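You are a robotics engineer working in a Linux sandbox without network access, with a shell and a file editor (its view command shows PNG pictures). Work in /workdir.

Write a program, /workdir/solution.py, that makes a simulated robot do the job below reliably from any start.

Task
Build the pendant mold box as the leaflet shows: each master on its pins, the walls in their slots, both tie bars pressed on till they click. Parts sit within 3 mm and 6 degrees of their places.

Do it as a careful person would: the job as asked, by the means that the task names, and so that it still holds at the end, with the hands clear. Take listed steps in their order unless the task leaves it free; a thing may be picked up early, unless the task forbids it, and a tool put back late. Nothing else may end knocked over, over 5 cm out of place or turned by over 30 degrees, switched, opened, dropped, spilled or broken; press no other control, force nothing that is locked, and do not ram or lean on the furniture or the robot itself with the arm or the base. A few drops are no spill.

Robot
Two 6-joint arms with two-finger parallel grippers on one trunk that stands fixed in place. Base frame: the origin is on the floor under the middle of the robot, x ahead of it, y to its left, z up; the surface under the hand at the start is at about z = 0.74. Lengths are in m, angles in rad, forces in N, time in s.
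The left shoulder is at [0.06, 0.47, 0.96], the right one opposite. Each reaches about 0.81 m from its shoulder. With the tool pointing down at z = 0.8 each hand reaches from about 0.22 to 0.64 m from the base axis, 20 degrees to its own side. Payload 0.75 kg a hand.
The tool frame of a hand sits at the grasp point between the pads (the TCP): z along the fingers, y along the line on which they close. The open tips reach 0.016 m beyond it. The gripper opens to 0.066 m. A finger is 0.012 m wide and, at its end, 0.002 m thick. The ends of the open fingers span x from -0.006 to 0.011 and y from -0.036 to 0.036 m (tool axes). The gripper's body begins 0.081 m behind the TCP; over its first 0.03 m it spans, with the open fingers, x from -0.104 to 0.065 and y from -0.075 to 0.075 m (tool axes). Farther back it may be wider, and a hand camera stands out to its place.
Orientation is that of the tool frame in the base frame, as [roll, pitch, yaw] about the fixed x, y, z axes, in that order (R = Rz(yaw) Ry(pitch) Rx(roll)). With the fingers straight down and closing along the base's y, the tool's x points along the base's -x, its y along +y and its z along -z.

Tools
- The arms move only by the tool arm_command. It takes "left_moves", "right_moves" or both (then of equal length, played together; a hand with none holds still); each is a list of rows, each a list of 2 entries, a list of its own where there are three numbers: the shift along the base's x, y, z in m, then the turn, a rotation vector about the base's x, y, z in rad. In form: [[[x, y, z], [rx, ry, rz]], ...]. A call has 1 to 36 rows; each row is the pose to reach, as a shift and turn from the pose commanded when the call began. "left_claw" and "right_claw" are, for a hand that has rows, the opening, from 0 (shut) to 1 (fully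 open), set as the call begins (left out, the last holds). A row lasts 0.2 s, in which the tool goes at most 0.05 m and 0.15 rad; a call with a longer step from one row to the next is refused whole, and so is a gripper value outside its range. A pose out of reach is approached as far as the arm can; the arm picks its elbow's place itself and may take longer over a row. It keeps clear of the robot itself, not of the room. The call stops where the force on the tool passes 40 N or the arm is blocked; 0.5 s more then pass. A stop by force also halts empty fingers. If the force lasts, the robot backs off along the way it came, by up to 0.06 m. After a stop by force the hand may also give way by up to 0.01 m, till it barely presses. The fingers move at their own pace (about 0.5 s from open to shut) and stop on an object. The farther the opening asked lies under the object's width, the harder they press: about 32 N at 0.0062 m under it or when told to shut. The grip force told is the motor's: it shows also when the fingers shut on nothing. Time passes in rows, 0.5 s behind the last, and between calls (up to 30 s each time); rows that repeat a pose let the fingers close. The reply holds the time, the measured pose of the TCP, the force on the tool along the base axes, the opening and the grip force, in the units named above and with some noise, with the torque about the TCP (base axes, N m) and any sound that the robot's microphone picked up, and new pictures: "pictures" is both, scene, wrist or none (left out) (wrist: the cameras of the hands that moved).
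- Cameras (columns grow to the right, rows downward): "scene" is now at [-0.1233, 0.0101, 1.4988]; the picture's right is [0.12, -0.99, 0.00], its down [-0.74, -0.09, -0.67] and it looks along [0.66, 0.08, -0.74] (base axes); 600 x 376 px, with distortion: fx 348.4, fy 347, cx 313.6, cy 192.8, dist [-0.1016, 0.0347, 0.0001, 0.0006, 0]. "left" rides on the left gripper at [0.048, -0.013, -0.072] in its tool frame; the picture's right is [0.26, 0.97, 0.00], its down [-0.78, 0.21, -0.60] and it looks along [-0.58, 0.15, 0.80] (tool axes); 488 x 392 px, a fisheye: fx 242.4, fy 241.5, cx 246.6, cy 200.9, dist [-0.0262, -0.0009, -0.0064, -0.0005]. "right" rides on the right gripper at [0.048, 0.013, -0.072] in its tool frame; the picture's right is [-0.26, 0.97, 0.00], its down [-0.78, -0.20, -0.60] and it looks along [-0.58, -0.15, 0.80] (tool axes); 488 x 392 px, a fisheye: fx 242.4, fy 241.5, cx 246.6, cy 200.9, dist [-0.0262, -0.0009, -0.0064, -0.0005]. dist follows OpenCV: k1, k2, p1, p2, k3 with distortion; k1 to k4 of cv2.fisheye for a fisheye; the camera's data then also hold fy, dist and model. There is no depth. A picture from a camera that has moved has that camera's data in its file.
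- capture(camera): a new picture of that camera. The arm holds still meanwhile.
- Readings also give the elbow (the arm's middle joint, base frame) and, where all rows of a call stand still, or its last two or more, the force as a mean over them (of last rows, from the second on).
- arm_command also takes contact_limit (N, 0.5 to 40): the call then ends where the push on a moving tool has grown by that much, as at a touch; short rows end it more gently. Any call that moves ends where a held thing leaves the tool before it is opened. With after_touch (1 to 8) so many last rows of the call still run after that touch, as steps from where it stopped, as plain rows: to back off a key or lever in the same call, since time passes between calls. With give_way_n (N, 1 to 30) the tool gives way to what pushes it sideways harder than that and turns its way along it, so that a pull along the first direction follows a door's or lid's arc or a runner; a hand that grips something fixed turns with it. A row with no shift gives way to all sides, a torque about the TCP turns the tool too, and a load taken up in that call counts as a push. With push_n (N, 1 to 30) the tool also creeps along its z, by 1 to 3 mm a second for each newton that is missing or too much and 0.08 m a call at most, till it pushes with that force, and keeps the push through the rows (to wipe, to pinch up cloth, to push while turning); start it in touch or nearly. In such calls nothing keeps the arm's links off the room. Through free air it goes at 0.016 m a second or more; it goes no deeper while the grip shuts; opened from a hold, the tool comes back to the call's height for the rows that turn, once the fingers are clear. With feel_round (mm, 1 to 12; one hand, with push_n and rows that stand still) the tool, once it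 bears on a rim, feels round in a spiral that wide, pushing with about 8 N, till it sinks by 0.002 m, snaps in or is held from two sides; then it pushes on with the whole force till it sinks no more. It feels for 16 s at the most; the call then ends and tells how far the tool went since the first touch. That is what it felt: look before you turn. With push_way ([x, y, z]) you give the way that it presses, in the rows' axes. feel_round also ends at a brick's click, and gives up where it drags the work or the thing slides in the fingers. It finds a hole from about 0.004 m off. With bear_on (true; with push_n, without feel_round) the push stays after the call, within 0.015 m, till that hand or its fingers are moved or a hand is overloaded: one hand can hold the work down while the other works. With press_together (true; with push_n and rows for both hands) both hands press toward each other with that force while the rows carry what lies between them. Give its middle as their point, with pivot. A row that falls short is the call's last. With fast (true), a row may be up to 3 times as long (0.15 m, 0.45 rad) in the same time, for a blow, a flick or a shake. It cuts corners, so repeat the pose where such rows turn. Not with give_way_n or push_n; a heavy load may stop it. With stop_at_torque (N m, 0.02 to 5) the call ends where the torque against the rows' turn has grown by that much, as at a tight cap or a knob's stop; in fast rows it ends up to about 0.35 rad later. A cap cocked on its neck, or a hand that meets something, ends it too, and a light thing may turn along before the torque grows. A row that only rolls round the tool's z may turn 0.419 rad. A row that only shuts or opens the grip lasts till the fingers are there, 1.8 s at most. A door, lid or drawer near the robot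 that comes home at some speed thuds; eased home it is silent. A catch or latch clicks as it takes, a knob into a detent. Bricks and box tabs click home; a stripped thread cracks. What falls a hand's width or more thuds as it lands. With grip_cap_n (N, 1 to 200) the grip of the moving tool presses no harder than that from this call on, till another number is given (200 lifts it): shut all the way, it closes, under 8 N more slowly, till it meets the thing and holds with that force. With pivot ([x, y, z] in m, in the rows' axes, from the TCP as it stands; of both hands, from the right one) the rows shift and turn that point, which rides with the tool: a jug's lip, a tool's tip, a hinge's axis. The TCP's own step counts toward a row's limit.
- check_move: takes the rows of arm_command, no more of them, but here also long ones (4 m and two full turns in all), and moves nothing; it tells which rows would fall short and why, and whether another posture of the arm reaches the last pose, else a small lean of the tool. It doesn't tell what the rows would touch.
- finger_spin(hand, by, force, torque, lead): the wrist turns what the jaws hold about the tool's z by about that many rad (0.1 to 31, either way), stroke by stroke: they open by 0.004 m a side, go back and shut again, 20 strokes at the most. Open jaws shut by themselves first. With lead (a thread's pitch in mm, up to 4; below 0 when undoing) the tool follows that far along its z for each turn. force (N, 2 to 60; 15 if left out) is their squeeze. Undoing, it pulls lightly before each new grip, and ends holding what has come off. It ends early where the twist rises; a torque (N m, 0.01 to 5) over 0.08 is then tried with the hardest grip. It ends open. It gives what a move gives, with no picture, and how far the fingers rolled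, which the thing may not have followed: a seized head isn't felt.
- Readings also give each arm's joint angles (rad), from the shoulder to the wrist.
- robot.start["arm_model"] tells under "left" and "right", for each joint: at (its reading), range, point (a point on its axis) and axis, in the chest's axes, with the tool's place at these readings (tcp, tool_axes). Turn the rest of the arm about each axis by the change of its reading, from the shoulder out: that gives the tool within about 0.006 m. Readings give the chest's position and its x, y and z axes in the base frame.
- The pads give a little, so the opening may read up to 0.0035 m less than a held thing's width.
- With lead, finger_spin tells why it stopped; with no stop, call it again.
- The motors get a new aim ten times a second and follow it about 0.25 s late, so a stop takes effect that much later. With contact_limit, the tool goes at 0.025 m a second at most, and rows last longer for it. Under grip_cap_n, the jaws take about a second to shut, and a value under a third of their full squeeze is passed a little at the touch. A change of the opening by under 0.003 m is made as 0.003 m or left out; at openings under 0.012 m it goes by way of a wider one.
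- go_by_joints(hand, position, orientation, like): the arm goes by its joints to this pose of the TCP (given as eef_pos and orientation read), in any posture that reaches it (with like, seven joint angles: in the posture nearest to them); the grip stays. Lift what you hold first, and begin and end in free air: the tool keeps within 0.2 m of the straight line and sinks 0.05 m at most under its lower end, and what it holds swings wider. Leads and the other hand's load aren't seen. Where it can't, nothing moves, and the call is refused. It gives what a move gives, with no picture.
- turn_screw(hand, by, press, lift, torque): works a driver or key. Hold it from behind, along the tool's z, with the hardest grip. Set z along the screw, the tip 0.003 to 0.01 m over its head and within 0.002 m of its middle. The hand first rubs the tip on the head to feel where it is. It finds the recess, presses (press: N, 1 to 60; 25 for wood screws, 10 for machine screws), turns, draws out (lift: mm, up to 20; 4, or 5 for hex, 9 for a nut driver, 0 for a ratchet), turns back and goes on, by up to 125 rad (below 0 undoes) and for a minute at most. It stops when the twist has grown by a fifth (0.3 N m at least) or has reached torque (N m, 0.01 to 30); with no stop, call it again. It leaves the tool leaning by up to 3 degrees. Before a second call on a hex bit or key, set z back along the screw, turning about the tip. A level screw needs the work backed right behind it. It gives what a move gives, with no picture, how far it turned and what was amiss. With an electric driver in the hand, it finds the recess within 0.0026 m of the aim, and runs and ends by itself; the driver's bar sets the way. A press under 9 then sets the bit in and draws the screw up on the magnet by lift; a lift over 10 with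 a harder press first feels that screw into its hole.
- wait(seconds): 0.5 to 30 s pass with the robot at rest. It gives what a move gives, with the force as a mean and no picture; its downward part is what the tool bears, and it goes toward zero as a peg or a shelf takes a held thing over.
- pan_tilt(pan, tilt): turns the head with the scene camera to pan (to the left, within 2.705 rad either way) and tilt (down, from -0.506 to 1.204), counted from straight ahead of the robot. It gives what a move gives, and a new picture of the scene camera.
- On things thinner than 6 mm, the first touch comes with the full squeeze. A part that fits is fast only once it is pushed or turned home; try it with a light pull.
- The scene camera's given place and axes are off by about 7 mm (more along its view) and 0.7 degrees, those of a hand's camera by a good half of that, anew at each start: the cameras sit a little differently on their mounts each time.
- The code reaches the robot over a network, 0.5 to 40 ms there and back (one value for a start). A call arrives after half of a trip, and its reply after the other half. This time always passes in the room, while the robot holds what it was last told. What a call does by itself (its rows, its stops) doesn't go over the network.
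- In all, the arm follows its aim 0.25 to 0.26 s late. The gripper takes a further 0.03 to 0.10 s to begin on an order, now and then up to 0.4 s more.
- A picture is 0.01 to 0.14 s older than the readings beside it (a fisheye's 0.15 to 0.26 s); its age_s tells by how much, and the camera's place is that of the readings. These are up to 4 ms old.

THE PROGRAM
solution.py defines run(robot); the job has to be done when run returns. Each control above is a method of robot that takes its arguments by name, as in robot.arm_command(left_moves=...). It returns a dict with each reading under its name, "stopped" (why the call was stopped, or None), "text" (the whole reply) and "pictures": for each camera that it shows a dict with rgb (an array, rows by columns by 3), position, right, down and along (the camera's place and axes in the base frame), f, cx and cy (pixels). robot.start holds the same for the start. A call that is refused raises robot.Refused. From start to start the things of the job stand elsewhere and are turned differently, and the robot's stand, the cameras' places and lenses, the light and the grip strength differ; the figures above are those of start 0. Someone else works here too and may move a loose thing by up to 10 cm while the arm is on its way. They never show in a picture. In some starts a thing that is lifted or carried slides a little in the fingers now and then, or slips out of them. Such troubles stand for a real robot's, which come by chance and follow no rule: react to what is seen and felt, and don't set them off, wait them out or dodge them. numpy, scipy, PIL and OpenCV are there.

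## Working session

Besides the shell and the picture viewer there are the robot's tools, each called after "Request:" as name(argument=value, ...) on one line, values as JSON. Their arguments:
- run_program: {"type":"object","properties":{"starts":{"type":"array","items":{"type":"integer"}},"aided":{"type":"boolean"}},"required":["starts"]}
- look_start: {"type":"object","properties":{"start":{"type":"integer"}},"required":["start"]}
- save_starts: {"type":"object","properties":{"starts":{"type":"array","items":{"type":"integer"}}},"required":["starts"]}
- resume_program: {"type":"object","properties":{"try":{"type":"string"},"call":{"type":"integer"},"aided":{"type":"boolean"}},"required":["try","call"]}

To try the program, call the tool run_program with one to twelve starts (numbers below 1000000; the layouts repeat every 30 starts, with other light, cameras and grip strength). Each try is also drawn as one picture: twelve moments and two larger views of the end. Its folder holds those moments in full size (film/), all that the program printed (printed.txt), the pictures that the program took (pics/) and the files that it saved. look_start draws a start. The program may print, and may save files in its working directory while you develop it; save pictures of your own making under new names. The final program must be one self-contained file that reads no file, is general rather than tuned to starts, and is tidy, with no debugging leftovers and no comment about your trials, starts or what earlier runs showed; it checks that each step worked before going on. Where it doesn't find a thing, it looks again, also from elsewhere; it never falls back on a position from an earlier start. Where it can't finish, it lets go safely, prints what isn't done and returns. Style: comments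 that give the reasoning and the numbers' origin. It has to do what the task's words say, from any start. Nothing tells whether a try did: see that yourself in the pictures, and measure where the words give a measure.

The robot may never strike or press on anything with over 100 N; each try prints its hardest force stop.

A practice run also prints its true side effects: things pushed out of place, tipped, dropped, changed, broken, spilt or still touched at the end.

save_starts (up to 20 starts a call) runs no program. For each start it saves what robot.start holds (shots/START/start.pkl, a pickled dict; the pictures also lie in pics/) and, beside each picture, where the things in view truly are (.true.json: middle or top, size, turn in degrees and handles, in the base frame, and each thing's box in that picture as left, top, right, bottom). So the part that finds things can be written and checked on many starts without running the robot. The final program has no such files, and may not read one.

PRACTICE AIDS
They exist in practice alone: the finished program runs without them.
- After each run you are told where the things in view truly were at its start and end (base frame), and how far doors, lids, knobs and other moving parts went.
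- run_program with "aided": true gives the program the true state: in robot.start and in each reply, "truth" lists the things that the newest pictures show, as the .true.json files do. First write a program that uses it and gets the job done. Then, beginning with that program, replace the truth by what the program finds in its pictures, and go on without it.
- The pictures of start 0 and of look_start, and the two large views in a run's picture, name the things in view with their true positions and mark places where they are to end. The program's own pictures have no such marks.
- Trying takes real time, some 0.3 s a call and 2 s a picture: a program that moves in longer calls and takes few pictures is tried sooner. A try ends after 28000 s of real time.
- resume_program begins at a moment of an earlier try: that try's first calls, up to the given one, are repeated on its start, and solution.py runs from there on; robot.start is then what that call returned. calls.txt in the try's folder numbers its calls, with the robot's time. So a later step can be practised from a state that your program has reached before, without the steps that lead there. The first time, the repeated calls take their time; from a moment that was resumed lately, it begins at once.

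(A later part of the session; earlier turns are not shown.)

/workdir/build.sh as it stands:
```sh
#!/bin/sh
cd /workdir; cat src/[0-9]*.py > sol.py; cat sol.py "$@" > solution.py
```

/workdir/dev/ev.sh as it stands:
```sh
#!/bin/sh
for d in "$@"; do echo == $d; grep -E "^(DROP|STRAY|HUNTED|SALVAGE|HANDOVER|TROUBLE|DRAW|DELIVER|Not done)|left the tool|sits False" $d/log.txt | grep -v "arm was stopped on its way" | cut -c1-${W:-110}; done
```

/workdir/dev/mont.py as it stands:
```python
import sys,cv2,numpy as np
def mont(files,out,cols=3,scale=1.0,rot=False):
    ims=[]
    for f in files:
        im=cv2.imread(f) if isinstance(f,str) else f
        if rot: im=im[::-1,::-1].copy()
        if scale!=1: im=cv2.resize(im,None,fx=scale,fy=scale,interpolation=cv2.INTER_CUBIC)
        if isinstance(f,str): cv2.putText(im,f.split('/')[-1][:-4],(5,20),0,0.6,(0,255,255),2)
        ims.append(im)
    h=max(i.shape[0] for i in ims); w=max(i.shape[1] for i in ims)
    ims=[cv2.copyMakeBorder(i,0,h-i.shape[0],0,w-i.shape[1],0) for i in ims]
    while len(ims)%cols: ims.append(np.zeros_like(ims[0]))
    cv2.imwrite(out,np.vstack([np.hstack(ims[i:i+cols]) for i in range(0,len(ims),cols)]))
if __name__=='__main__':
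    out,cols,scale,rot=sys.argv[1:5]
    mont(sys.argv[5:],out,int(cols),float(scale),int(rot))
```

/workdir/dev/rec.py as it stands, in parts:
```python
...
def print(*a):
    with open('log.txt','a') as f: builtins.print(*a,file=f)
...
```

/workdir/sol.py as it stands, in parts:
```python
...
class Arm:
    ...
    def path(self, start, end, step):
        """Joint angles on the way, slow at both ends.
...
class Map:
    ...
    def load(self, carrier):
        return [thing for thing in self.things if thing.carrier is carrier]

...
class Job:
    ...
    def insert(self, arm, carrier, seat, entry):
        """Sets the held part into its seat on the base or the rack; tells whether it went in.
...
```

```bash
cd /workdir; W=110 dev/ev.sh runs/038_* | head -70; ls runs/038_start442/film
```

```text
== runs/038_start440
== runs/038_start441
== runs/038_start442
== runs/038_start443
TROUBLE[371] the tie bar did not click
== runs/038_start444
TROUBLE[77] the disc master was not where it was expected
HUNTED L27 disc master [467.  14. 740.] rpy[  0.   0. 119.] False
== runs/038_start445
TROUBLE[252] the long wall has swung in the fingers
DELIVER[254] left long wall
== runs/038_start446
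== runs/038_start447
TROUBLE[32] the flower master was not where it was expected
HUNTED L11 flower master [ 500. -163.  740.] rpy[ 0.  0. 80.] False
== runs/038_start448
TROUBLE[193] the long wall was not where it was expected
DELIVER[195] left long wall
== runs/038_start449
== runs/038_start450
TROUBLE[47] the flower master was not where it was expected
HUNTED L14 flower master [280. -41. 740.] rpy[ 0.  0. -0.] False
   [100] stopped in row 8 (left hand): the held thing left the tool; the commanded pose is now the measured on
STRAY L31 7s heart master [450. 126. 760.] rpy[10. 12. 35.] 
HUNTED L32 heart master [450. 127. 760.] rpy[10. 12. 36.] True
SALVAGE[109] left heart master at [0.45  0.127] merit 1.9 lean 0 width 32
TROUBLE[158] the disc master was not where it was expected
HUNTED L48 disc master [395. -35. 740.] rpy[ 0.  0. 69.] False
== runs/038_start451
TROUBLE[383] the tie bar has been moved
00_0s.png
01_22s.png
02_64s.png
03_93s.png
04_123s.png
05_158s.png
06_225s.png
07_284s.png
08_361s.png
09_452s.png
10_622s.png
11_703s.png
```

View /workdir/runs/038_start442/film.png

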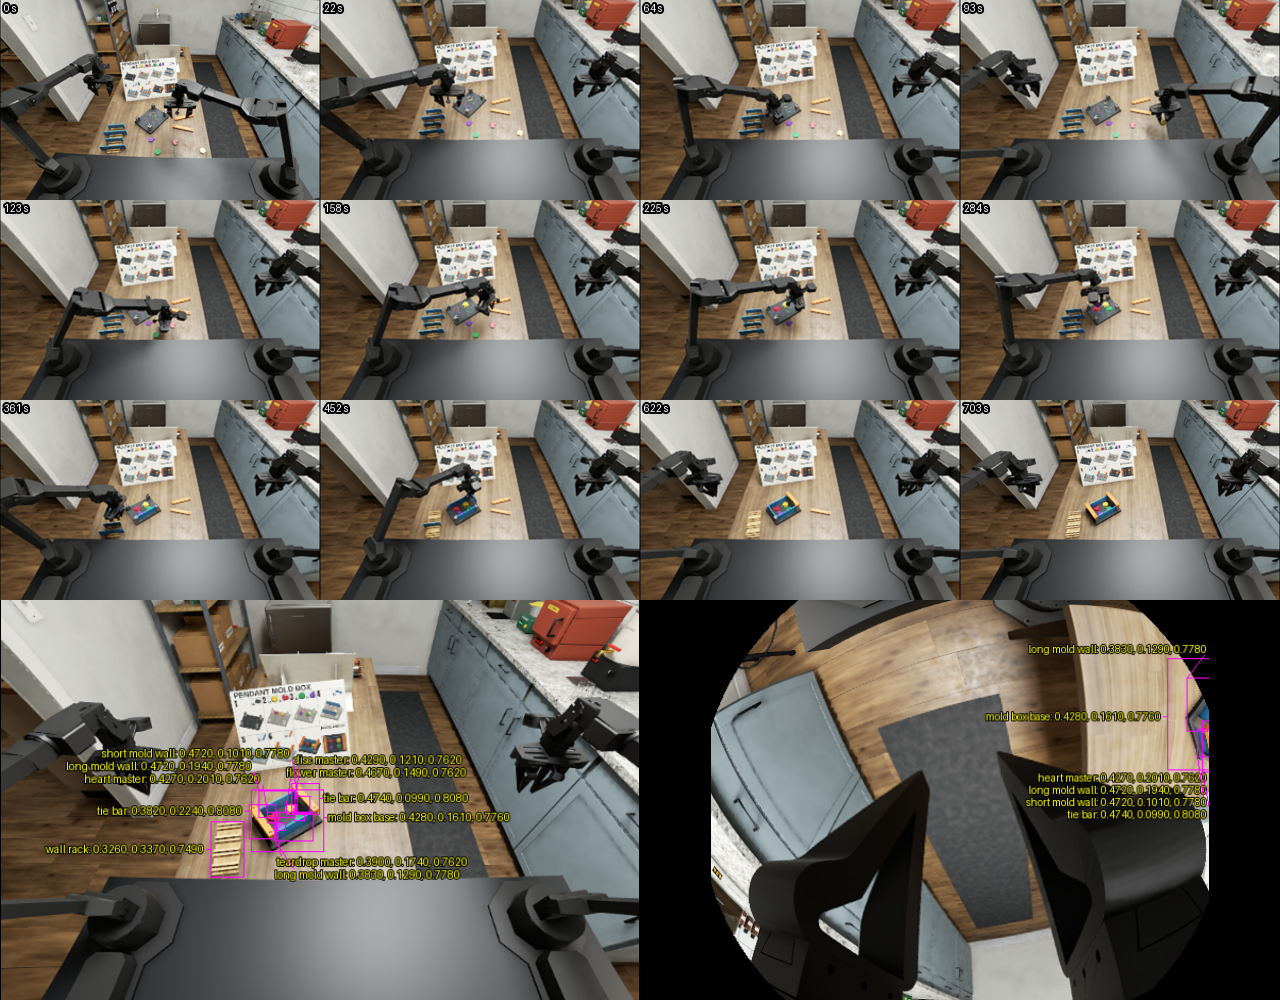

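```bash
cd /workdir; grep -B14 -A10 "did not click" runs/038_start443/log.txt | grep -v "^  down" | cut -c1-170; echo ----; grep -B4 -A4 "^TROUBLE" runs/038_start447/log.txt | cut -c1-170; echo ----; grep -B4 -A5 "^TROUBLE" runs/038_start448/log.txt | cut -c1-190; echo; grep -n "INSERT.*tie" -A1 runs/038_start442/log.txt | cut -c1-60
```

```text
  L92[351] r 0.4s seen:ba,ti | held tie b sh0.89 d[ 0.  -0.1  0.1  0.   0.  -0.1] | base sh0.78 m2 d[ 1.1  0.2 -2.8  0.1 -0.   0.1]
  borne[351] [ 0.   0.3  1.6  0.6 -0.  -0.5] lag0.0 F[-1. -1.  7.] gap21.3
  L93[355] r 0.5s seen:ba | 
  sits True tie b sh0.94 m6 d[ 0.8 -0.3  2.3 -0.1 -0.1 -0.3]
LATCH[355]
  L94[359] r 0.8s seen:ba,ra,ti | 
  L95[361] r 0.5s seen:ba,ra,ti | 
  press 8 [] [8, 12, 15, 22, 25, 29, 39, 0]
TROUBLE[371] the tie bar did not click
LATCH[373]
  L96[378] l 0.7s seen:ba,ra,ti | 
  L97[382] l 0.1s seen:ba,ra,ti | 
   [386] heard: snap | -
  press 4 ['snap'] [7, 10, 15, 4]
PICK[388] right tie bar at [ 0.58  -0.046] merit 7.6 lean 26 width 22
  L98[393] r 0.8s seen:ba,ti | 
  L99[395] r 0.7s seen:ba,ti | 
  L100[399] r 1.4s seen:ba,ti | held tie b sh0.74/0.74 d[ 0.2 -0.3  1.1 -0.3  0.1 -0.6] | base sh0.82 m3 d[ 1.7  1.3 -2.5 -0.2 -0.   0.3]
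SET_DOWN[399] right tie bar
----
  L8[26] l 0.1s seen:ba,ra,ti | 
PICK[26] right flower master at [ 0.497 -0.164] merit 3.4 lean 9 width 33
  L9[30] r 0.2s seen:fl,he,ti | 
  L10[32] r 1.0s seen:he,ti | LOST flowe sh0.60 m0 d[ 0.5 -0.2  0.7  0.1 -0.  -0.6]
TROUBLE[32] the flower master was not where it was expected
HUNT[34] flower master [ 0.497 -0.163]
  L11[37] r 2.1s seen:ba,fl,ti | found flowe sh0.99 m1 d[ 0.  -0.1  1.4 -1.5  0.4  0. ]
HUNTED L11 flower master [ 500. -163.  740.] rpy[ 0.  0. 80.] False
PICK[37] right flower master at [ 0.5   -0.163] merit 3.4 lean 18 width 33
----
  down[190] [ 0.2  0.1 41.   0.1  0.1 -0.1] lag-0.0 F[-6.  1. -1.] gap3.9
  down[191] [ 0.5  0.1 40.4  0.1 -0.  -0. ] lag0.5 F[ 0. -0. -2.] gap3.9
  down[192] [-0.6  0.3 36.4  0.1  0.1 -0.1] lag2.1 F[-3.  0.  1.] gap3.9
  L57[193] l 3.2s seen:ba,ti,ti | held long  sh0.51/0.56/0.57/0.48/0.59/0.38/0.46/0.33 d[ 0.  0.  0.  0. -0. -0.] | base sh0.83 m1 d[-0.2  0.1 -0.1  0.3  0.2  0.1]
TROUBLE[193] the long wall was not where it was expected
DELIVER[195] left long wall
  L58[196] l 0.8s seen:ba,lo,ti | held long  sh0.83/0.76 d[-0.1  0.   0.  -0.1  0.1  0. ] | base sh0.88 m2 d[ 0.7 -0.  -2.4  0.3 -0.2  0.2]
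INSERT[196] left long wall
  L59[199] l 0.2s seen:ba,lo,ti | held long  sh0.88 d[-0. -0.  0. -0.  0. -0.] | base sh0.88 m5 d[ 1.8  0.9  4.4  0.1 -0.2  0.2]
  L60[201] l 3.6s seen:ba,lo,ti | held long  sh0.73/0.66/0.62/0.70/0.29/0.46/0.33/0.38 d[ 0.1 -0.  -0.  -0.1 -0.  -0. ] | base sh0.81 m3 d[-0.4 -0.4 -1.3  0.1  0.2 -0.2]

193:INSERT[303] right tie bar
194-  L84[308] r 1.3s seen:ba,ti | held tie b sh0.72/0.80 d[
--
215:INSERT[342] left tie bar
216-  L94[344] l 0.2s seen:ba,ra,ti | held tie b sh0.95 d[ 0
```

```bash
cd /workdir; python3 - <<'E'
import cv2,numpy as np,glob
r=lambda f:cv2.resize(cv2.imread(f),None,fx=.62,fy=.62,interpolation=cv2.INTER_AREA)
ims=[r('runs/038_start442/look094.jpg'),r('runs/038_start443/look095.jpg'),r('runs/038_start443/look097.jpg'),r('runs/038_start448/look057.jpg')]
cv2.imwrite('v/m1.png',np.vstack([np.hstack(ims[:2]),np.hstack(ims[2:])]))
import pickle,sys;sys.path.insert(0,'.');import sol
np.set_printoptions(suppress=True,linewidth=200)
for c in pickle.load(open('runs/038_start443/calls.pkl','rb')):
    if 361<=c[0]<=372 or 382<=c[0]<=388: print(c[0],c[1][0],c[2],(c[4][:3,3]*1e3).round(1),c[5].round(0),c[6].round(2))
E
```

```text
362 r True [422.1  92.6 831.9] [-4. -6.  2.] [0.01 0.01 0.05]
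363 r True [421.   92.3 831.2] [2. 5. 8.] [-0.01 -0.01 -0.02]
364 r True [420.9  91.6 830.6] [ 3.  4. 12.] [-0.01 -0.04 -0.02]
365 r True [420.9  91.6 830.3] [ 1.  1. 15.] [ 0.   -0.09  0.02]
366 r True [420.7  92.  830.2] [ 3.  4. 22.] [-0.03 -0.14 -0.01]
367 r True [420.7  91.9 830.2] [-0. -0. 25.] [ 0.16 -0.19  0.01]
368 r True [420.8  92.  830.1] [-1. -3. 29.] [ 0.17 -0.24  0.  ]
369 r True [421.   92.1 829.9] [ 2.  4. 39.] [ 0.   -0.11 -0.02]
370 r True [421.4  92.1 834.1] [1. 1. 0.] [-0.06  0.03  0.01]
371 r True [421.4  91.4 849. ] [ 2.  4. -1.] [-0.09  0.01  0.  ]
383 l True [429.7  90.4 830.9] [-2.  3.  7.] [ 0.06  0.1  -0.01]
384 l True [429.7  90.4 830.9] [ 1. -0.  7.] [0.03 0.08 0.02]
385 l True [429.6  90.6 830.7] [ 0. -1. 10.] [0.   0.03 0.01]
386 l True [429.7  90.9 829.5] [ 0. -1. 15.] [-0.02 -0.01  0.02]
387 l True [429.7  90.9 830. ] [-0. -0.  4.] [ 0.09  0.07 -0.02]
388 l True [430.8  88.3 849.1] [ 1. -0. -0.] [0.02 0.06 0.03]
```

View /workdir/v/m1.png

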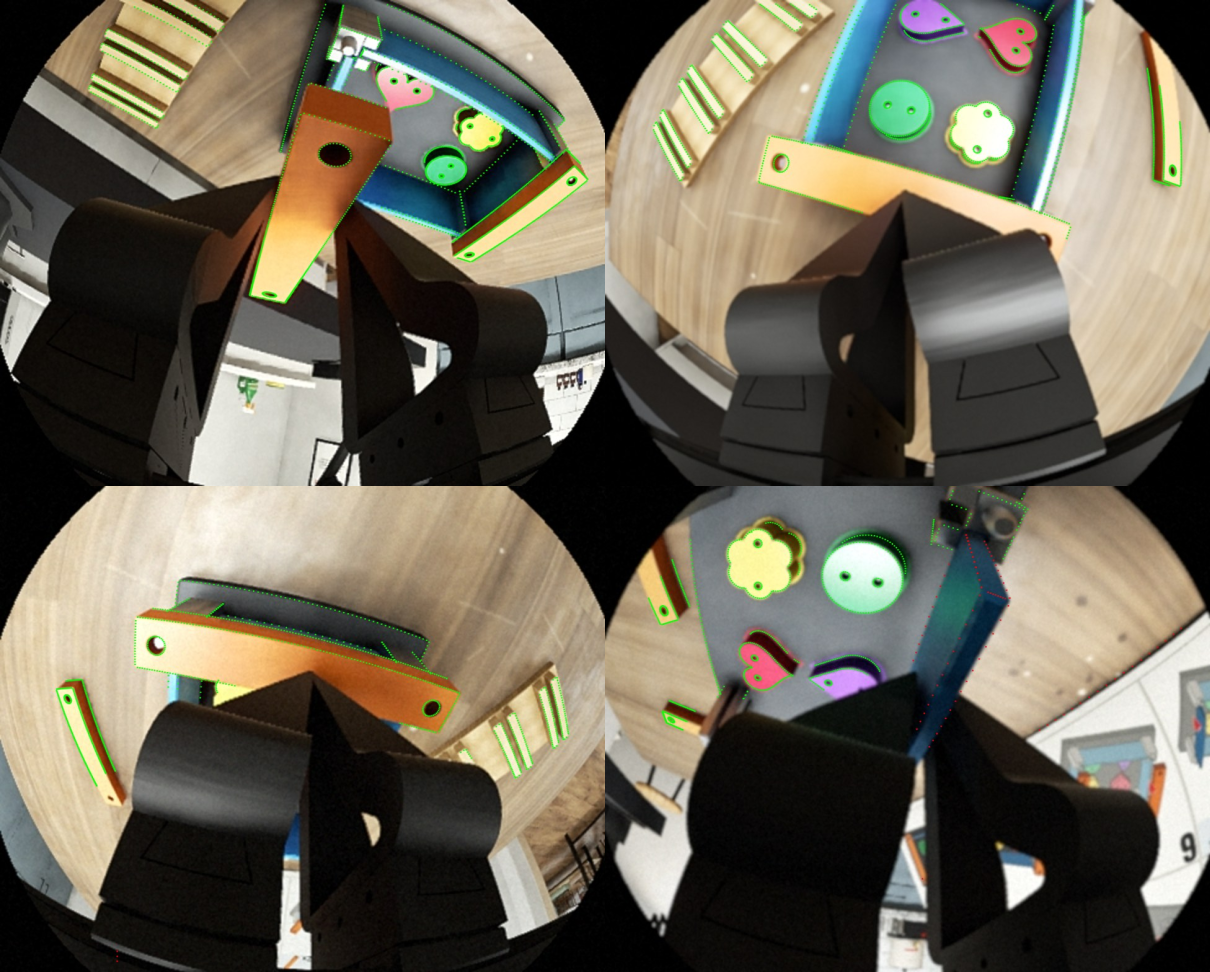

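```bash
cd /workdir; ./build.sh; cp solution.py final_039.py; python3 -m pyflakes solution.py 2>&1 | head; awk 'length>120' solution.py | wc -l; grep -nE "open\(|pickle|imwrite|imread|truth|print\(|np\.load|time\.sleep" solution.py; grep -niE "#.*\b(trial|tries|start [0-9]|run [0-9]|earlier|debug|todo:|hack)" solution.py; tail -c 700 solution.py; md5sum solution.py
```

```text
python3.13: No module named pyflakes
0
2198:        print("Not done: %s. The last trouble: %s." % ("; ".join(job.left_to_do()), trouble))
eld:
                self.set_down(arm, self.planner.free_spot(arm))
            self.park(arm)


def run(robot):
    job, trouble, fruitless, least = Job(robot), None, 0, np.inf
    # A part takes up to four steps when all goes well; sixteen without one more part in place are given up.
    while job.left_to_do() and fruitless < 16:
        trouble = job.attempt(job.step) or trouble
        done = len(job.todo()) + len(job.left_to_do())
        fruitless, least = (fruitless + 1) * (done >= least), min(done, least)
    any(job.attempt(job.withdraw) is None for _ in range(3))
    if job.left_to_do():
        print("Not done: %s. The last trouble: %s." % ("; ".join(job.left_to_do()), trouble))
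9fbb8dd353a5718f6e63220f5d36c546  solution.py
```

Request:
run_program(starts=[452,453,454,455,456,457,458,459,460,461,462,463])

```text
start 452: the program ran to its end; ended at 830 s after 471 calls; force stops 0; side effects: none; picture: runs/039_start452/film.png
truly, at the start (base frame, m): mold box base middle [0.56, 0.074, 0.776], turned 124.0 degrees; heart master middle [0.316, -0.055, 0.746], turned -86.0 degrees; flower master middle [0.292, -0.256, 0.746], turned -107.0 degrees; teardrop master middle [0.343, 0.142, 0.746], turned -54.0 degrees; disc master middle [0.582, -0.093, 0.746], turned 144.0 degrees; long mold wall middle [0.462, 0.291, 0.77], turned -73.0 degrees; short mold wall middle [0.51, 0.305, 0.77], turned -73.0 degrees; long mold wall middle [0.558, 0.32, 0.77], turned -73.0 degrees; short mold wall middle [0.606, 0.334, 0.77], turned -73.0 degrees; tie bar middle [0.468, -0.168, 0.747], turned -8.0 degrees; tie bar middle [0.64, -0.209, 0.747], turned 6.0 degrees; wall rack middle [0.534, 0.312, 0.749], turned -73.0 degrees
truly, at the end (base frame, m): mold box base middle [0.378, 0.104, 0.776], turned 138.0 degrees; heart master middle [0.387, 0.065, 0.762], turned 138.0 degrees; flower master middle [0.337, 0.109, 0.762], turned 138.0 degrees; teardrop master middle [0.417, 0.1, 0.762], turned 138.0 degrees; disc master middle [0.369, 0.145, 0.762], turned 137.0 degrees; long mold wall middle [0.341, 0.063, 0.778], turned 138.0 degrees; long mold wall middle [0.414, 0.145, 0.778], turned 138.0 degrees; short mold wall middle [0.433, 0.055, 0.778], turned -132.0 degrees; tie bar middle [0.435, 0.052, 0.808], turned -42.0 degrees; tie bar middle [0.32, 0.157, 0.808], turned 138.0 degrees; wall rack middle [0.532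, 0.312, 0.749], turned -73.0 degrees

start 453: the program ran to its end; ended at 686 s after 386 calls; force stops 0; side effects: none; picture: runs/039_start453/film.png
truly, at the start (base frame, m): mold box base middle [0.48, -0.036, 0.776], turned -151.0 degrees; heart master middle [0.307, 0.026, 0.746], turned -141.0 degrees; flower master middle [0.376, -0.283, 0.746], turned 31.0 degrees; teardrop master middle [0.249, -0.182, 0.746], turned 89.0 degrees; disc master middle [0.309, -0.283, 0.746], turned 122.0 degrees; long mold wall middle [0.374, 0.201, 0.77], turned -114.0 degrees; short mold wall middle [0.42, 0.181, 0.77], turned -114.0 degrees; long mold wall middle [0.465, 0.16, 0.77], turned -114.0 degrees; short mold wall middle [0.511, 0.14, 0.77], turned -114.0 degrees; tie bar middle [0.622, -0.289, 0.747], turned 133.0 degrees; tie bar middle [0.455, -0.261, 0.747], turned -21.0 degrees; wall rack middle [0.442, 0.17, 0.749], turned -114.0 degrees
truly, at the end (base frame, m): mold box base middle [0.336, -0.013, 0.776], turned 166.0 degrees; heart master middle [0.363, -0.043, 0.762], turned 166.0 degrees; flower master middle [0.298, -0.027, 0.762], turned -14.0 degrees; teardrop master middle [0.374, 0.002, 0.762], turned 165.0 degrees; disc master middle [0.311, 0.019, 0.762], turned -14.0 degrees; long mold wall middle [0.323, -0.066, 0.778], turned 165.0 degrees; short mold wall middle [0.409, -0.032, 0.778], turned 76.0 degrees; long mold wall middle [0.351, 0.04, 0.778], turned 166.0 degrees; short mold wall middle [0.264, 0.006, 0.778], turned -104.0 degrees; tie bar middle [0.412, -0.032, 0.808], turned 166.0 degrees; tie bar middle [0.261, 0.007, 0.808], turned -14.0 degrees; wall rack middle [0.437, 0.173, 0.749], turned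 -114.0 degrees

start 454: the program ran to its end; ended at 813 s after 446 calls; force stops 0; side effects: none; picture: runs/039_start454/film.png
truly, at the start (base frame, m): mold box base middle [0.571, 0.047, 0.776], turned 15.0 degrees; heart master middle [0.415, -0.137, 0.746], turned 175.0 degrees; flower master middle [0.319, -0.01, 0.745], turned -92.0 degrees; teardrop master middle [0.393, -0.054, 0.746], turned -19.0 degrees; disc master middle [0.538, -0.198, 0.746], turned 89.0 degrees; long mold wall middle [0.336, 0.239, 0.77], turned -73.0 degrees; short mold wall middle [0.384, 0.254, 0.77], turned -73.0 degrees; long mold wall middle [0.431, 0.269, 0.77], turned -73.0 degrees; short mold wall middle [0.479, 0.284, 0.77], turned -73.0 degrees; tie bar middle [0.362, 0.074, 0.747], turned -88.0 degrees; tie bar middle [0.644, -0.182, 0.747], turned -157.0 degrees; wall rack middle [0.407, 0.261, 0.749], turned -73.0 degrees
truly, at the end (base frame, m): mold box base middle [0.445, 0.099, 0.776], turned 16.0 degrees; heart master middle [0.407, 0.113, 0.762], turned 16.0 degrees; flower master middle [0.47, 0.131, 0.762], turned -164.0 degrees; teardrop master middle [0.42, 0.068, 0.762], turned 16.0 degrees; disc master middle [0.483, 0.085, 0.762], turned -166.0 degrees; long mold wall middle [0.431, 0.152, 0.778], turned 16.0 degrees; short mold wall middle [0.373, 0.079, 0.778], turned 106.0 degrees; long mold wall middle [0.459, 0.046, 0.778], turned -164.0 degrees; short mold wall middle [0.517, 0.119, 0.778], turned 106.0 degrees; tie bar middle [0.37, 0.078, 0.808], turned -164.0 degrees; tie bar middle [0.52, 0.12, 0.808], turned -164.0 degrees; wall rack middle [0.407, 0.261, 0.749], turned -72.0 degrees

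start 455: the program ran to its end; ended at 852 s after 445 calls; force stops 0; side effects: none; picture: runs/039_start455/film.png
truly, at the start (base frame, m): mold box base middle [0.468, -0.007, 0.776], turned -69.0 degrees; heart master middle [0.277, 0.046, 0.746], turned -103.0 degrees; flower master middle [0.289, -0.036, 0.745], turned 64.0 degrees; teardrop master middle [0.22, -0.297, 0.746], turned -135.0 degrees; disc master middle [0.221, -0.026, 0.746], turned 131.0 degrees; long mold wall middle [0.23, 0.219, 0.77], turned -103.0 degrees; short mold wall middle [0.279, 0.208, 0.77], turned -103.0 degrees; long mold wall middle [0.328, 0.197, 0.77], turned -103.0 degrees; short mold wall middle [0.377, 0.186, 0.77], turned -103.0 degrees; tie bar middle [0.329, -0.239, 0.747], turned 40.0 degrees; tie bar middle [0.501, -0.242, 0.747], turned -54.0 degrees; wall rack middle [0.303, 0.202, 0.749], turned -103.0 degrees
truly, at the end (base frame, m): mold box base middle [0.516, 0.151, 0.776], turned -74.0 degrees; heart master middle [0.53, 0.188, 0.762], turned -74.0 degrees; flower master middle [0.549, 0.125, 0.762], turned 106.0 degrees; teardrop master middle [0.485, 0.176, 0.762], turned -74.0 degrees; disc master middle [0.502, 0.112, 0.762], turned -74.0 degrees; long mold wall middle [0.464, 0.136, 0.778], turned -74.0 degrees; short mold wall middle [0.496, 0.223, 0.778], turned 16.0 degrees; long mold wall middle [0.57, 0.165, 0.778], turned 106.0 degrees; short mold wall middle [0.536, 0.078, 0.778], turned -164.0 degrees; tie bar middle [0.537, 0.076, 0.808], turned 106.0 degrees; tie bar middle [0.495, 0.226, 0.808], turned 106.0 degrees; wall rack middle [0.302, 0.203, 0.749], turned -103.0 degrees

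start 456: the program ran to its end; ended at 793 s after 433 calls; force stops 0; side effects: none; picture: runs/039_start456/film.png
truly, at the start (base frame, m): mold box base middle [0.484, 0.067, 0.776], turned 73.0 degrees; heart master middle [0.499, -0.242, 0.746], turned 143.0 degrees; flower master middle [0.521, -0.127, 0.745], turned 58.0 degrees; teardrop master middle [0.277, -0.283, 0.746], turned -8.0 degrees; disc master middle [0.319, -0.21, 0.746], turned -113.0 degrees; long mold wall middle [0.262, 0.266, 0.77], turned -76.0 degrees; short mold wall middle [0.311, 0.278, 0.77], turned -76.0 degrees; long mold wall middle [0.359, 0.29, 0.77], turned -76.0 degrees; short mold wall middle [0.408, 0.302, 0.77], turned -76.0 degrees; tie bar middle [0.269, 0.068, 0.747], turned 94.0 degrees; tie bar middle [0.325, -0.081, 0.747], turned -177.0 degrees; wall rack middle [0.335, 0.284, 0.749], turned -76.0 degrees
truly, at the end (base frame, m): mold box base middle [0.458, 0.104, 0.776], turned 78.0 degrees; heart master middle [0.429, 0.077, 0.762], turned 78.0 degrees; flower master middle [0.441, 0.141, 0.762], turned 78.0 degrees; teardrop master middle [0.474, 0.067, 0.762], turned 78.0 degrees; disc master middle [0.488, 0.132, 0.762], turned 79.0 degrees; long mold wall middle [0.404, 0.115, 0.778], turned 78.0 degrees; short mold wall middle [0.473, 0.178, 0.778], turned 169.0 degrees; long mold wall middle [0.512, 0.093, 0.778], turned 78.0 degrees; short mold wall middle [0.443, 0.031, 0.778], turned 168.0 degrees; tie bar middle [0.473, 0.181, 0.808], turned 78.0 degrees; tie bar middle [0.442, 0.028, 0.808], turned -102.0 degrees; wall rack middle [0.334, 0.284, 0.749], turned -76.0 degrees

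start 457: the program ran to its end; ended at 678 s after 402 calls; force stops 0; side effects: none; picture: runs/039_start457/film.png
truly, at the start (base frame, m): mold box base middle [0.606, 0.156, 0.776], turned -81.0 degrees; heart master middle [0.459, 0.171, 0.746], turned 122.0 degrees; flower master middle [0.325, -0.075, 0.746], turned -169.0 degrees; teardrop master middle [0.342, 0.065, 0.746], turned -173.0 degrees; disc master middle [0.406, 0.073, 0.746], turned 87.0 degrees; long mold wall middle [0.336, 0.389, 0.77], turned -94.0 degrees; short mold wall middle [0.386, 0.386, 0.77], turned -94.0 degrees; long mold wall middle [0.436, 0.383, 0.77], turned -94.0 degrees; short mold wall middle [0.486, 0.38, 0.77], turned -94.0 degrees; tie bar middle [0.479, -0.114, 0.747], turned -161.0 degrees; tie bar middle [0.603, -0.063, 0.747], turned -133.0 degrees; wall rack middle [0.411, 0.385, 0.749], turned -94.0 degrees
truly, at the end (base frame, m): mold box base middle [0.55, 0.203, 0.776], turned -80.0 degrees; heart master middle [0.567, 0.24, 0.762], turned -81.0 degrees; flower master middle [0.579, 0.174, 0.762], turned -80.0 degrees; teardrop master middle [0.522, 0.231, 0.762], turned -80.0 degrees; disc master middle [0.532, 0.166, 0.762], turned -80.0 degrees; long mold wall middle [0.496, 0.193, 0.778], turned -80.0 degrees; long mold wall middle [0.604, 0.212, 0.778], turned 100.0 degrees; short mold wall middle [0.562, 0.129, 0.778], turned -170.0 degrees; tie bar middle [0.563, 0.126, 0.808], turned -80.0 degrees; tie bar middle [0.536, 0.28, 0.808], turned 100.0 degrees; wall rack middle [0.406, 0.386, 0.749], turned -93.0 degrees

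start 458: the program ran to its end; ended at 765 s after 425 calls; force stops 0; side effects: none; picture: runs/039_start458/film.png
truly, at the start (base frame, m): mold box base middle [0.544, 0.034, 0.776], turned -78.0 degrees; heart master middle [0.391, -0.067, 0.746], turned -124.0 degrees; flower master middle [0.274, -0.259, 0.746], turned 45.0 degrees; teardrop master middle [0.273, -0.052, 0.746], turned 3.0 degrees; disc master middle [0.601, -0.108, 0.746], turned -179.0 degrees; long mold wall middle [0.272, 0.286, 0.77], turned -108.0 degrees; short mold wall middle [0.319, 0.271, 0.77], turned -108.0 degrees; long mold wall middle [0.367, 0.255, 0.77], turned -108.0 degrees; short mold wall middle [0.414, 0.24, 0.77], turned -108.0 degrees; tie bar middle [0.389, 0.043, 0.747], turned -27.0 degrees; tie bar middle [0.467, -0.239, 0.747], turned 66.0 degrees; wall rack middle [0.343, 0.263, 0.749], turned -108.0 degrees; pendant mold box leaflet middle [0.77, -0.058, 0.873], turned -90.0 degrees
truly, at the end (base frame, m): mold box base middle [0.512, 0.097, 0.776], turned -91.0 degrees; heart master middle [0.536, 0.129, 0.762], turned -91.0 degrees; flower master middle [0.535, 0.063, 0.762], turned 90.0 degrees; teardrop master middle [0.49, 0.13, 0.762], turned -91.0 degrees; disc master middle [0.488, 0.064, 0.762], turned -91.0 degrees; long mold wall middle [0.458, 0.098, 0.778], turned 89.0 degrees; short mold wall middle [0.511, 0.021, 0.778], turned 179.0 degrees; long mold wall middle [0.567, 0.095, 0.778], turned 89.0 degrees; short mold wall middle [0.514, 0.171, 0.778], turned 179.0 degrees; tie bar middle [0.514, 0.175, 0.808], turned -91.0 degrees; tie bar middle [0.51, 0.019, 0.808], turned 89.0 degrees; wall rack middle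 [0.341, 0.264, 0.749], turned -108.0 degrees

start 459: the program ran to its end; ended at 728 s after 433 calls; force stops 0; side effects: none; picture: runs/039_start459/film.png
truly, at the start (base frame, m): mold box base middle [0.387, 0.086, 0.776], turned -166.0 degrees; heart master middle [0.267, -0.055, 0.746], turned -94.0 degrees; flower master middle [0.346, -0.054, 0.745], turned 142.0 degrees; teardrop master middle [0.443, -0.093, 0.746], turned 140.0 degrees; disc master middle [0.341, -0.122, 0.746], turned -146.0 degrees; long mold wall middle [0.33, 0.283, 0.77], turned -62.0 degrees; short mold wall middle [0.374, 0.306, 0.77], turned -62.0 degrees; long mold wall middle [0.418, 0.329, 0.77], turned -62.0 degrees; short mold wall middle [0.463, 0.353, 0.77], turned -62.0 degrees; tie bar middle [0.403, -0.202, 0.747], turned 5.0 degrees; tie bar middle [0.515, -0.146, 0.747], turned 170.0 degrees; wall rack middle [0.396, 0.318, 0.749], turned -62.0 degrees; pendant mold box leaflet middle [0.69, -0.004, 0.873], turned -90.0 degrees
truly, at the end (base frame, m): mold box base middle [0.387, 0.086, 0.776], turned -166.0 degrees; heart master middle [0.424, 0.071, 0.762], turned -166.0 degrees; flower master middle [0.361, 0.055, 0.762], turned -166.0 degrees; teardrop master middle [0.413, 0.116, 0.762], turned -167.0 degrees; disc master middle [0.349, 0.101, 0.762], turned -167.0 degrees; long mold wall middle [0.374, 0.139, 0.778], turned -166.0 degrees; short mold wall middle [0.46, 0.103, 0.778], turned 104.0 degrees; long mold wall middle [0.4, 0.032, 0.778], turned -166.0 degrees; short mold wall middle [0.314, 0.068, 0.778], turned 104.0 degrees; tie bar middle [0.463, 0.104, 0.808], turned 14.0 degrees; tie bar middle [0.311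, 0.067, 0.808], turned -166.0 degrees; wall rack middle [0.395, 0.317, 0.749], turned -63.0 degrees

start 460: the program ran to its end; ended at 744 s after 410 calls; force stops 0; side effects: none; picture: runs/039_start460/film.png
truly, at the start (base frame, m): mold box base middle [0.469, -0.059, 0.776], turned 33.0 degrees; heart master middle [0.196, -0.318, 0.746], turned -75.0 degrees; flower master middle [0.292, 0.05, 0.745], turned 164.0 degrees; teardrop master middle [0.239, -0.121, 0.746], turned -145.0 degrees; disc master middle [0.23, 0.009, 0.746], turned 162.0 degrees; long mold wall middle [0.244, 0.202, 0.77], turned -108.0 degrees; short mold wall middle [0.291, 0.186, 0.77], turned -108.0 degrees; long mold wall middle [0.339, 0.171, 0.77], turned -108.0 degrees; short mold wall middle [0.386, 0.155, 0.77], turned -108.0 degrees; tie bar middle [0.344, -0.267, 0.747], turned -118.0 degrees; tie bar middle [0.504, -0.253, 0.747], turned -41.0 degrees; wall rack middle [0.315, 0.178, 0.749], turned -108.0 degrees
truly, at the end (base frame, m): mold box base middle [0.44, -0.022, 0.776], turned 10.0 degrees; heart master middle [0.404, -0.005, 0.762], turned 10.0 degrees; flower master middle [0.469, 0.008, 0.762], turned 10.0 degrees; teardrop master middle [0.412, -0.05, 0.762], turned 11.0 degrees; disc master middle [0.477, -0.039, 0.762], turned 10.0 degrees; long mold wall middle [0.43, 0.032, 0.778], turned 10.0 degrees; short mold wall middle [0.366, -0.035, 0.778], turned 100.0 degrees; long mold wall middle [0.45, -0.075, 0.778], turned -170.0 degrees; short mold wall middle [0.513, -0.009, 0.778], turned 100.0 degrees; tie bar middle [0.517, -0.008, 0.808], turned -170.0 degrees; tie bar middle [0.363, -0.035, 0.808], turned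 10.0 degrees; wall rack middle [0.312, 0.18, 0.749], turned -108.0 degrees

start 461: the program ran to its end; ended at 769 s after 408 calls; force stops 0; side effects: none; picture: runs/039_start461/film.png
truly, at the start (base frame, m): mold box base middle [0.41, 0.018, 0.776], turned 92.0 degrees; heart master middle [0.275, -0.194, 0.746], turned -176.0 degrees; flower master middle [0.269, -0.068, 0.746], turned 177.0 degrees; teardrop master middle [0.532, -0.191, 0.746], turned 58.0 degrees; disc master middle [0.534, -0.079, 0.746], turned 124.0 degrees; long mold wall middle [0.284, 0.181, 0.77], turned -68.0 degrees; short mold wall middle [0.33, 0.2, 0.77], turned -68.0 degrees; long mold wall middle [0.376, 0.218, 0.77], turned -68.0 degrees; short mold wall middle [0.423, 0.237, 0.77], turned -68.0 degrees; tie bar middle [0.329, -0.31, 0.747], turned -88.0 degrees; tie bar middle [0.443, -0.172, 0.747], turned -4.0 degrees; wall rack middle [0.353, 0.209, 0.749], turned -68.0 degrees; pendant mold box leaflet middle [0.729, 0.001, 0.873], turned -88.0 degrees
truly, at the end (base frame, m): mold box base middle [0.412, 0.027, 0.776], turned 86.0 degrees; heart master middle [0.386, -0.004, 0.762], turned 86.0 degrees; flower master middle [0.39, 0.062, 0.762], turned -94.0 degrees; teardrop master middle [0.432, -0.007, 0.762], turned 85.0 degrees; disc master middle [0.438, 0.058, 0.762], turned 86.0 degrees; long mold wall middle [0.467, 0.023, 0.778], turned 86.0 degrees; short mold wall middle [0.418, 0.102, 0.778], turned 176.0 degrees; long mold wall middle [0.357, 0.032, 0.778], turned 86.0 degrees; short mold wall middle [0.407, -0.048, 0.778], turned 176.0 degrees; tie bar middle [0.417, 0.105, 0.808], turned 86.0 degrees; tie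 bar middle [0.406, -0.051, 0.808], turned -94.0 degrees; wall rack middle [0.351, 0.208, 0.749], turned -68.0 degrees

start 462: the program ran to its end; ended at 1275 s after 577 calls; force stops 0; side effects: none; picture: runs/039_start462/film.png
truly, at the start (base frame, m): mold box base middle [0.423, 0.103, 0.776], turned -111.0 degrees; heart master middle [0.422, -0.236, 0.746], turned -112.0 degrees; flower master middle [0.503, -0.201, 0.746], turned -35.0 degrees; teardrop master middle [0.344, -0.102, 0.746], turned 96.0 degrees; disc master middle [0.421, -0.156, 0.746], turned -102.0 degrees; long mold wall middle [0.302, 0.336, 0.77], turned -98.0 degrees; short mold wall middle [0.351, 0.329, 0.77], turned -98.0 degrees; long mold wall middle [0.401, 0.322, 0.77], turned -98.0 degrees; short mold wall middle [0.45, 0.315, 0.77], turned -98.0 degrees; tie bar middle [0.572, -0.13, 0.747], turned -76.0 degrees; tie bar middle [0.461, -0.061, 0.747], turned 89.0 degrees; wall rack middle [0.376, 0.325, 0.749], turned -98.0 degrees; pendant mold box leaflet middle [0.679, 0.161, 0.873], turned -94.0 degrees
truly, at the end (base frame, m): mold box base middle [0.423, 0.103, 0.776], turned -111.0 degrees; heart master middle [0.456, 0.125, 0.762], turned -111.0 degrees; flower master middle [0.433, 0.063, 0.762], turned -111.0 degrees; teardrop master middle [0.413, 0.142, 0.762], turned -111.0 degrees; disc master middle [0.388, 0.081, 0.762], turned 69.0 degrees; long mold wall middle [0.372, 0.123, 0.778], turned -111.0 degrees; short mold wall middle [0.396, 0.032, 0.778], turned 159.0 degrees; long mold wall middle [0.474, 0.083, 0.778], turned 69.0 degrees; short mold wall middle [0.45, 0.173, 0.778], turned 159.0 degrees; tie bar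 middle [0.451, 0.176, 0.808], turned 69.0 degrees; tie bar middle [0.394, 0.03, 0.808], turned 69.0 degrees; wall rack middle [0.372, 0.326, 0.749], turned -98.0 degrees

start 463: the program ran to its end; ended at 944 s after 497 calls; force stops 0; side effects: none; picture: runs/039_start463/film.png
truly, at the start (base frame, m): mold box base middle [0.528, 0.101, 0.776], turned 67.0 degrees; heart master middle [0.294, 0.016, 0.746], turned 103.0 degrees; flower master middle [0.583, -0.146, 0.745], turned 141.0 degrees; teardrop master middle [0.306, -0.089, 0.746], turned 23.0 degrees; disc master middle [0.366, 0.025, 0.746], turned 103.0 degrees; long mold wall middle [0.303, 0.322, 0.77], turned -96.0 degrees; short mold wall middle [0.353, 0.317, 0.77], turned -96.0 degrees; long mold wall middle [0.403, 0.312, 0.77], turned -96.0 degrees; short mold wall middle [0.452, 0.306, 0.77], turned -96.0 degrees; tie bar middle [0.578, -0.074, 0.747], turned 101.0 degrees; tie bar middle [0.374, -0.208, 0.747], turned 104.0 degrees; wall rack middle [0.378, 0.314, 0.749], turned -96.0 degrees; pendant mold box leaflet middle [0.777, 0.023, 0.873], turned -85.0 degrees
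truly, at the end (base frame, m): mold box base middle [0.486, 0.126, 0.776], turned 87.0 degrees; heart master middle [0.461, 0.095, 0.762], turned 86.0 degrees; flower master middle [0.464, 0.16, 0.762], turned -93.0 degrees; teardrop master middle [0.507, 0.092, 0.762], turned 86.0 degrees; disc master middle [0.511, 0.157, 0.762], turned 86.0 degrees; long mold wall middle [0.431, 0.129, 0.778], turned -93.0 degrees; short mold wall middle [0.491, 0.201, 0.778], turned 177.0 degrees; long mold wall middle [0.54, 0.123, 0.778], turned 87.0 degrees; short mold wall middle [0.481, 0.051, 0.778], turned 177.0 degrees; tie bar middle [0.49, 0.204, 0.808], turned -93.0 degrees; tie bar middle [0.481, 0.048, 0.808], turned -93.0 degrees; wall rack middle [0.376, 0.314, 0.749], turned -96.0 degrees
```

```bash
cd /workdir; cat > /tmp/meas2.py <<'E'
import numpy as np
# base(x,y,turn); then kind,x,y,z,turn
R={
452:[(.378,.104,138),'H .387 .065 .762 138','F .337 .109 .762 138','T .417 .1 .762 138','D .369 .145 .762 137','L .341 .063 .778 138','L .414 .145 .778 138','S .433 .055 .778 -132','B .435 .052 .808 -42','B .32 .157 .808 138'],
453:[(.336,-.013,166),'H .363 -.043 .762 166','F .298 -.027 .762 -14','T .374 .002 .762 165','D .311 .019 .762 -14','L .323 -.066 .778 165','S .409 -.032 .778 76','L .351 .04 .778 166','S .264 .006 .778 -104','B .412 -.032 .808 166','B .261 .007 .808 -14'],
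454:[(.445,.099,16),'H .407 .113 .762 16','F .47 .131 .762 -164','T .42 .068 .762 16','D .483 .085 .762 -166','L .431 .152 .778 16','S .373 .079 .778 106','L .459 .046 .778 -164','S .517 .119 .778 106','B .37 .078 .808 -164','B .52 .12 .808 -164'],
455:[(.516,.151,-74),'H .53 .188 .762 -74','F .549 .125 .762 106','T .485 .176 .762 -74','D .502 .112 .762 -74','L .464 .136 .778 -74','S .496 .223 .778 16','L .57 .165 .778 106','S .536 .078 .778 -164','B .537 .076 .808 106','B .495 .226 .808 106'],
456:[(.458,.104,78),'H .429 .077 .762 78','F .441 .141 .762 78','T .474 .067 .762 78','D .488 .132 .762 79','L .404 .115 .778 78','S .473 .178 .778 169','L .512 .093 .778 78','S .443 .031 .778 168','B .473 .181 .808 78','B .442 .028 .808 -102'],
457:[(.55,.203,-80),'H .567 .24 .762 -81','F .579 .174 .762 -80','T .522 .231 .762 -80','D .532 .166 .762 -80','L .496 .193 .778 -80','L .604 .212 .778 100','S .562 .129 .778 -170','B .563 .126 .808 -80','B .536 .28 .808 100'],
458:[(.512,.097,-91),'H .536 .129 .762 -91','F .535 .063 .762 90','T .49 .13 .762 -91','D .488 .064 .762 -91','L .458 .098 .778 89','S .511 .021 .778 179','L .567 .095 .778 89','S .514 .171 .778 179','B .514 .175 .808 -91','B .51 .019 .808 89'],
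459:[(.387,.086,-166),'H .424 .071 .762 -166','F .361 .055 .762 -166','T .413 .116 .762 -167','D .349 .101 .762 -167','L .374 .139 .778 -166','S .46 .103 .778 104','L .4 .032 .778 -166','S .314 .068 .778 104','B .463 .104 .808 14','B .311 .067 .808 -166'],
460:[(.44,-.022,10),'H .404 -.005 .762 10','F .469 .008 .762 10','T .412 -.05 .762 11','D .477 -.039 .762 10','L .43 .032 .778 10','S .366 -.035 .778 100','L .45 -.075 .778 -170','S .513 -.009 .778 100','B .517 -.008 .808 -170','B .363 -.035 .808 10'],
461:[(.412,.027,86),'H .386 -.004 .762 86','F .39 .062 .762 -94','T .432 -.007 .762 85','D .438 .058 .762 86','L .467 .023 .778 86','S .418 .102 .778 176','L .357 .032 .778 86','S .407 -.048 .778 176','B .417 .105 .808 86','B .406 -.051 .808 -94'],
462:[(.423,.103,-111),'H .456 .125 .762 -111','F .433 .063 .762 -111','T .413 .142 .762 -111','D .388 .081 .762 69','L .372 .123 .778 -111','S .396 .032 .778 159','L .474 .083 .778 69','S .45 .173 .778 159','B .451 .176 .808 69','B .394 .03 .808 69'],
463:[(.486,.126,87),'H .461 .095 .762 86','F .464 .16 .762 -93','T .507 .092 .762 86','D .511 .157 .762 86','L .431 .129 .778 -93','S .491 .201 .778 177','L .54 .123 .778 87','S .481 .051 .778 177','B .49 .204 .808 -93','B .481 .048 .808 -93']}
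P=dict(H=([(-33,23)],0,360),F=([(33,24)],0,180),T=([(-33,-23)],0,360),D=([(33,-24)],0,180),L=([(0,55),(0,-55)],0,180),S=([(75,0),(-75,0)],90,180),B=([(78,0),(-78,0)],0,180))
for s,r in R.items():
    bx,by,bt=r[0];c,sn=np.cos(np.radians(bt)),np.sin(np.radians(bt));d=[];a=[]
    for e in r[1:]:
        k,*v=e.split();x,y,z,t=map(float,v);pp,y0,per=P[k]
        u=np.array([c*(x-bx)+sn*(y-by),-sn*(x-bx)+c*(y-by)])*1e3
        d.append(min(np.hypot(*(u-p)) for p in pp)); a.append(abs((t-bt-y0+per/2)%per-per/2))
    print(s,len(d),'worst mm %.1f'%max(d),'deg',max(a))
E
python3 /tmp/meas2.py; for d in runs/039_*; do echo "$d printed=$(wc -c < $d/printed.txt) waits: $(grep ' wait' $d/calls.txt | awk '{printf "%s ",$1}')"; done; head -3 runs/039_start462/calls.txt | cut -c1-200; cat dev/around.py
```

```text
452 9 worst mm 1.4 deg 1.0
453 10 worst mm 1.7 deg 1.0
454 10 worst mm 1.2 deg 2.0
455 10 worst mm 1.6 deg 0.0
456 10 worst mm 1.4 deg 1.0
457 9 worst mm 1.0 deg 1.0
458 10 worst mm 1.2 deg 1.0
459 10 worst mm 1.2 deg 1.0
460 10 worst mm 1.2 deg 1.0
461 10 worst mm 1.2 deg 1.0
462 10 worst mm 1.1 deg 0.0
463 10 worst mm 1.1 deg 1.0
runs/039_start452 printed=0 waits: 412 
runs/039_start453 printed=0 waits: 
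runs/039_start454 printed=0 waits: 
runs/039_start455 printed=0 waits: 311 384 
runs/039_start456 printed=0 waits: 
runs/039_start457 printed=0 waits: 
runs/039_start458 printed=0 waits: 
runs/039_start459 printed=0 waits: 100 
runs/039_start460 printed=0 waits: 249 
runs/039_start461 printed=0 waits: 
runs/039_start462 printed=0 waits: 18 26 40 60 71 81 196 
runs/039_start463 printed=0 waits: 221 241 435 
1 3.6 s arm_command
2 8.2 s arm_command
3 9.2 s pan_tilt
import sys,glob,re
sys.path.insert(0,'dev')
from mont import mont
out=sys.argv[1]; files=[]
for spec in sys.argv[2:]:
    d,n=spec.split(':'); n=int(n)
    calls=[l.split() for l in open(f'runs/{d}/calls.txt')]
    caps=[int(c[0]) for c in calls if c[3] in('capture','pan_tilt')]
    pics=sorted(f for f in glob.glob(f'runs/{d}/pics/*.png') if not f.split('/')[-1].startswith('000'))
    if len(caps)!=len(pics): print(d,len(caps),len(pics))
    k=sum(c<n for c in caps)
    files+=pics[k-2:k+2]
mont(files,out,4,0.75,False)
```

```bash
cd /workdir; sed -n 1,100p runs/039_start462/calls.txt | awk '{printf "%s:%s%s ",$1,$2,substr($4,1,1)}'; echo; python3 - <<'E'
import sys,glob;sys.path.insert(0,'dev')
from mont import mont
pics=sorted(f for f in glob.glob('runs/039_start462/pics/*.png') if not f.split('/')[-1].startswith('000'))
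print([p.split('/')[-1][:-4] for p in pics[:48]])
mont(pics[:24],'v/m1.png',6,0.5,False)
E
```

```text
1:3.6a 2:8.2a 3:9.2p 4:9.2c 5:20.0a 6:20.1c 7:24.3a 8:24.3c 9:29.2a 10:32.7a 11:32.7c 12:38.0a 13:38.0c 14:46.4a 15:46.5c 16:49.2a 17:49.2c 18:54.5w 19:57.8a 20:63.7a 21:63.7c 22:72.7a 23:72.7c 24:75.5a 25:75.5c 26:80.0w 27:83.5a 28:88.8a 29:88.8c 30:96.3a 31:96.3c 32:98.8a 33:98.8c 34:101.1a 35:102.7a 36:105.9a 37:105.9c 38:112.6a 39:112.6c 40:116.5w 41:122.0a 42:127.6a 43:127.7c 44:128.6c 45:135.1a 46:139.5a 47:139.5c 48:143.1a 49:144.4a 50:145.5a 51:147.0a 52:149.0a 53:149.0c 54:155.0a 55:156.3a 56:156.3c 57:159.2a 58:160.5a 59:160.5c 60:169.3w 61:172.6a 62:178.3a 63:178.3c 64:191.2a 65:197.3a 66:197.3c 67:205.0a 68:205.0c 69:207.5a 70:207.6c 71:212.2w 72:215.2a 73:220.8a 74:220.9c 75:229.6a 76:234.3a 77:234.3c 78:237.1a 79:238.4a 80:238.4c 81:242.5w 82:246.1a 83:252.7a 84:254.8a 85:259.7a 86:259.7c 87:282.1a 88:282.1c 89:296.4a 90:297.4a 91:297.4c 92:310.6a 93:310.7c 94:325.4a 95:331.5a 96:331.5c 97:354.3a 98:354.3c 99:374.2a 100:377.8a 
['004_scene', '005_scene', '008_left', '010_left', '014_right', '017_right', '020_right', '022_right', '028_right', '031_right', '033_right', '039_right', '042_right', '044_right', '049_right', '052_right', '057_left', '058_right', '063_right', '070_right', '074_right', '077_right', '083_right', '087_right', '090_right', '092_right', '097_right', '101_right', '104_right', '111_left', '114_left', '118_left', '120_left', '124_left', '127_left', '131_left', '135_right', '138_left', '141_scene', '142_scene', '146_right', '148_right', '154_right', '156_right', '162_right', '167_left', '169_left', '174_left']
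```

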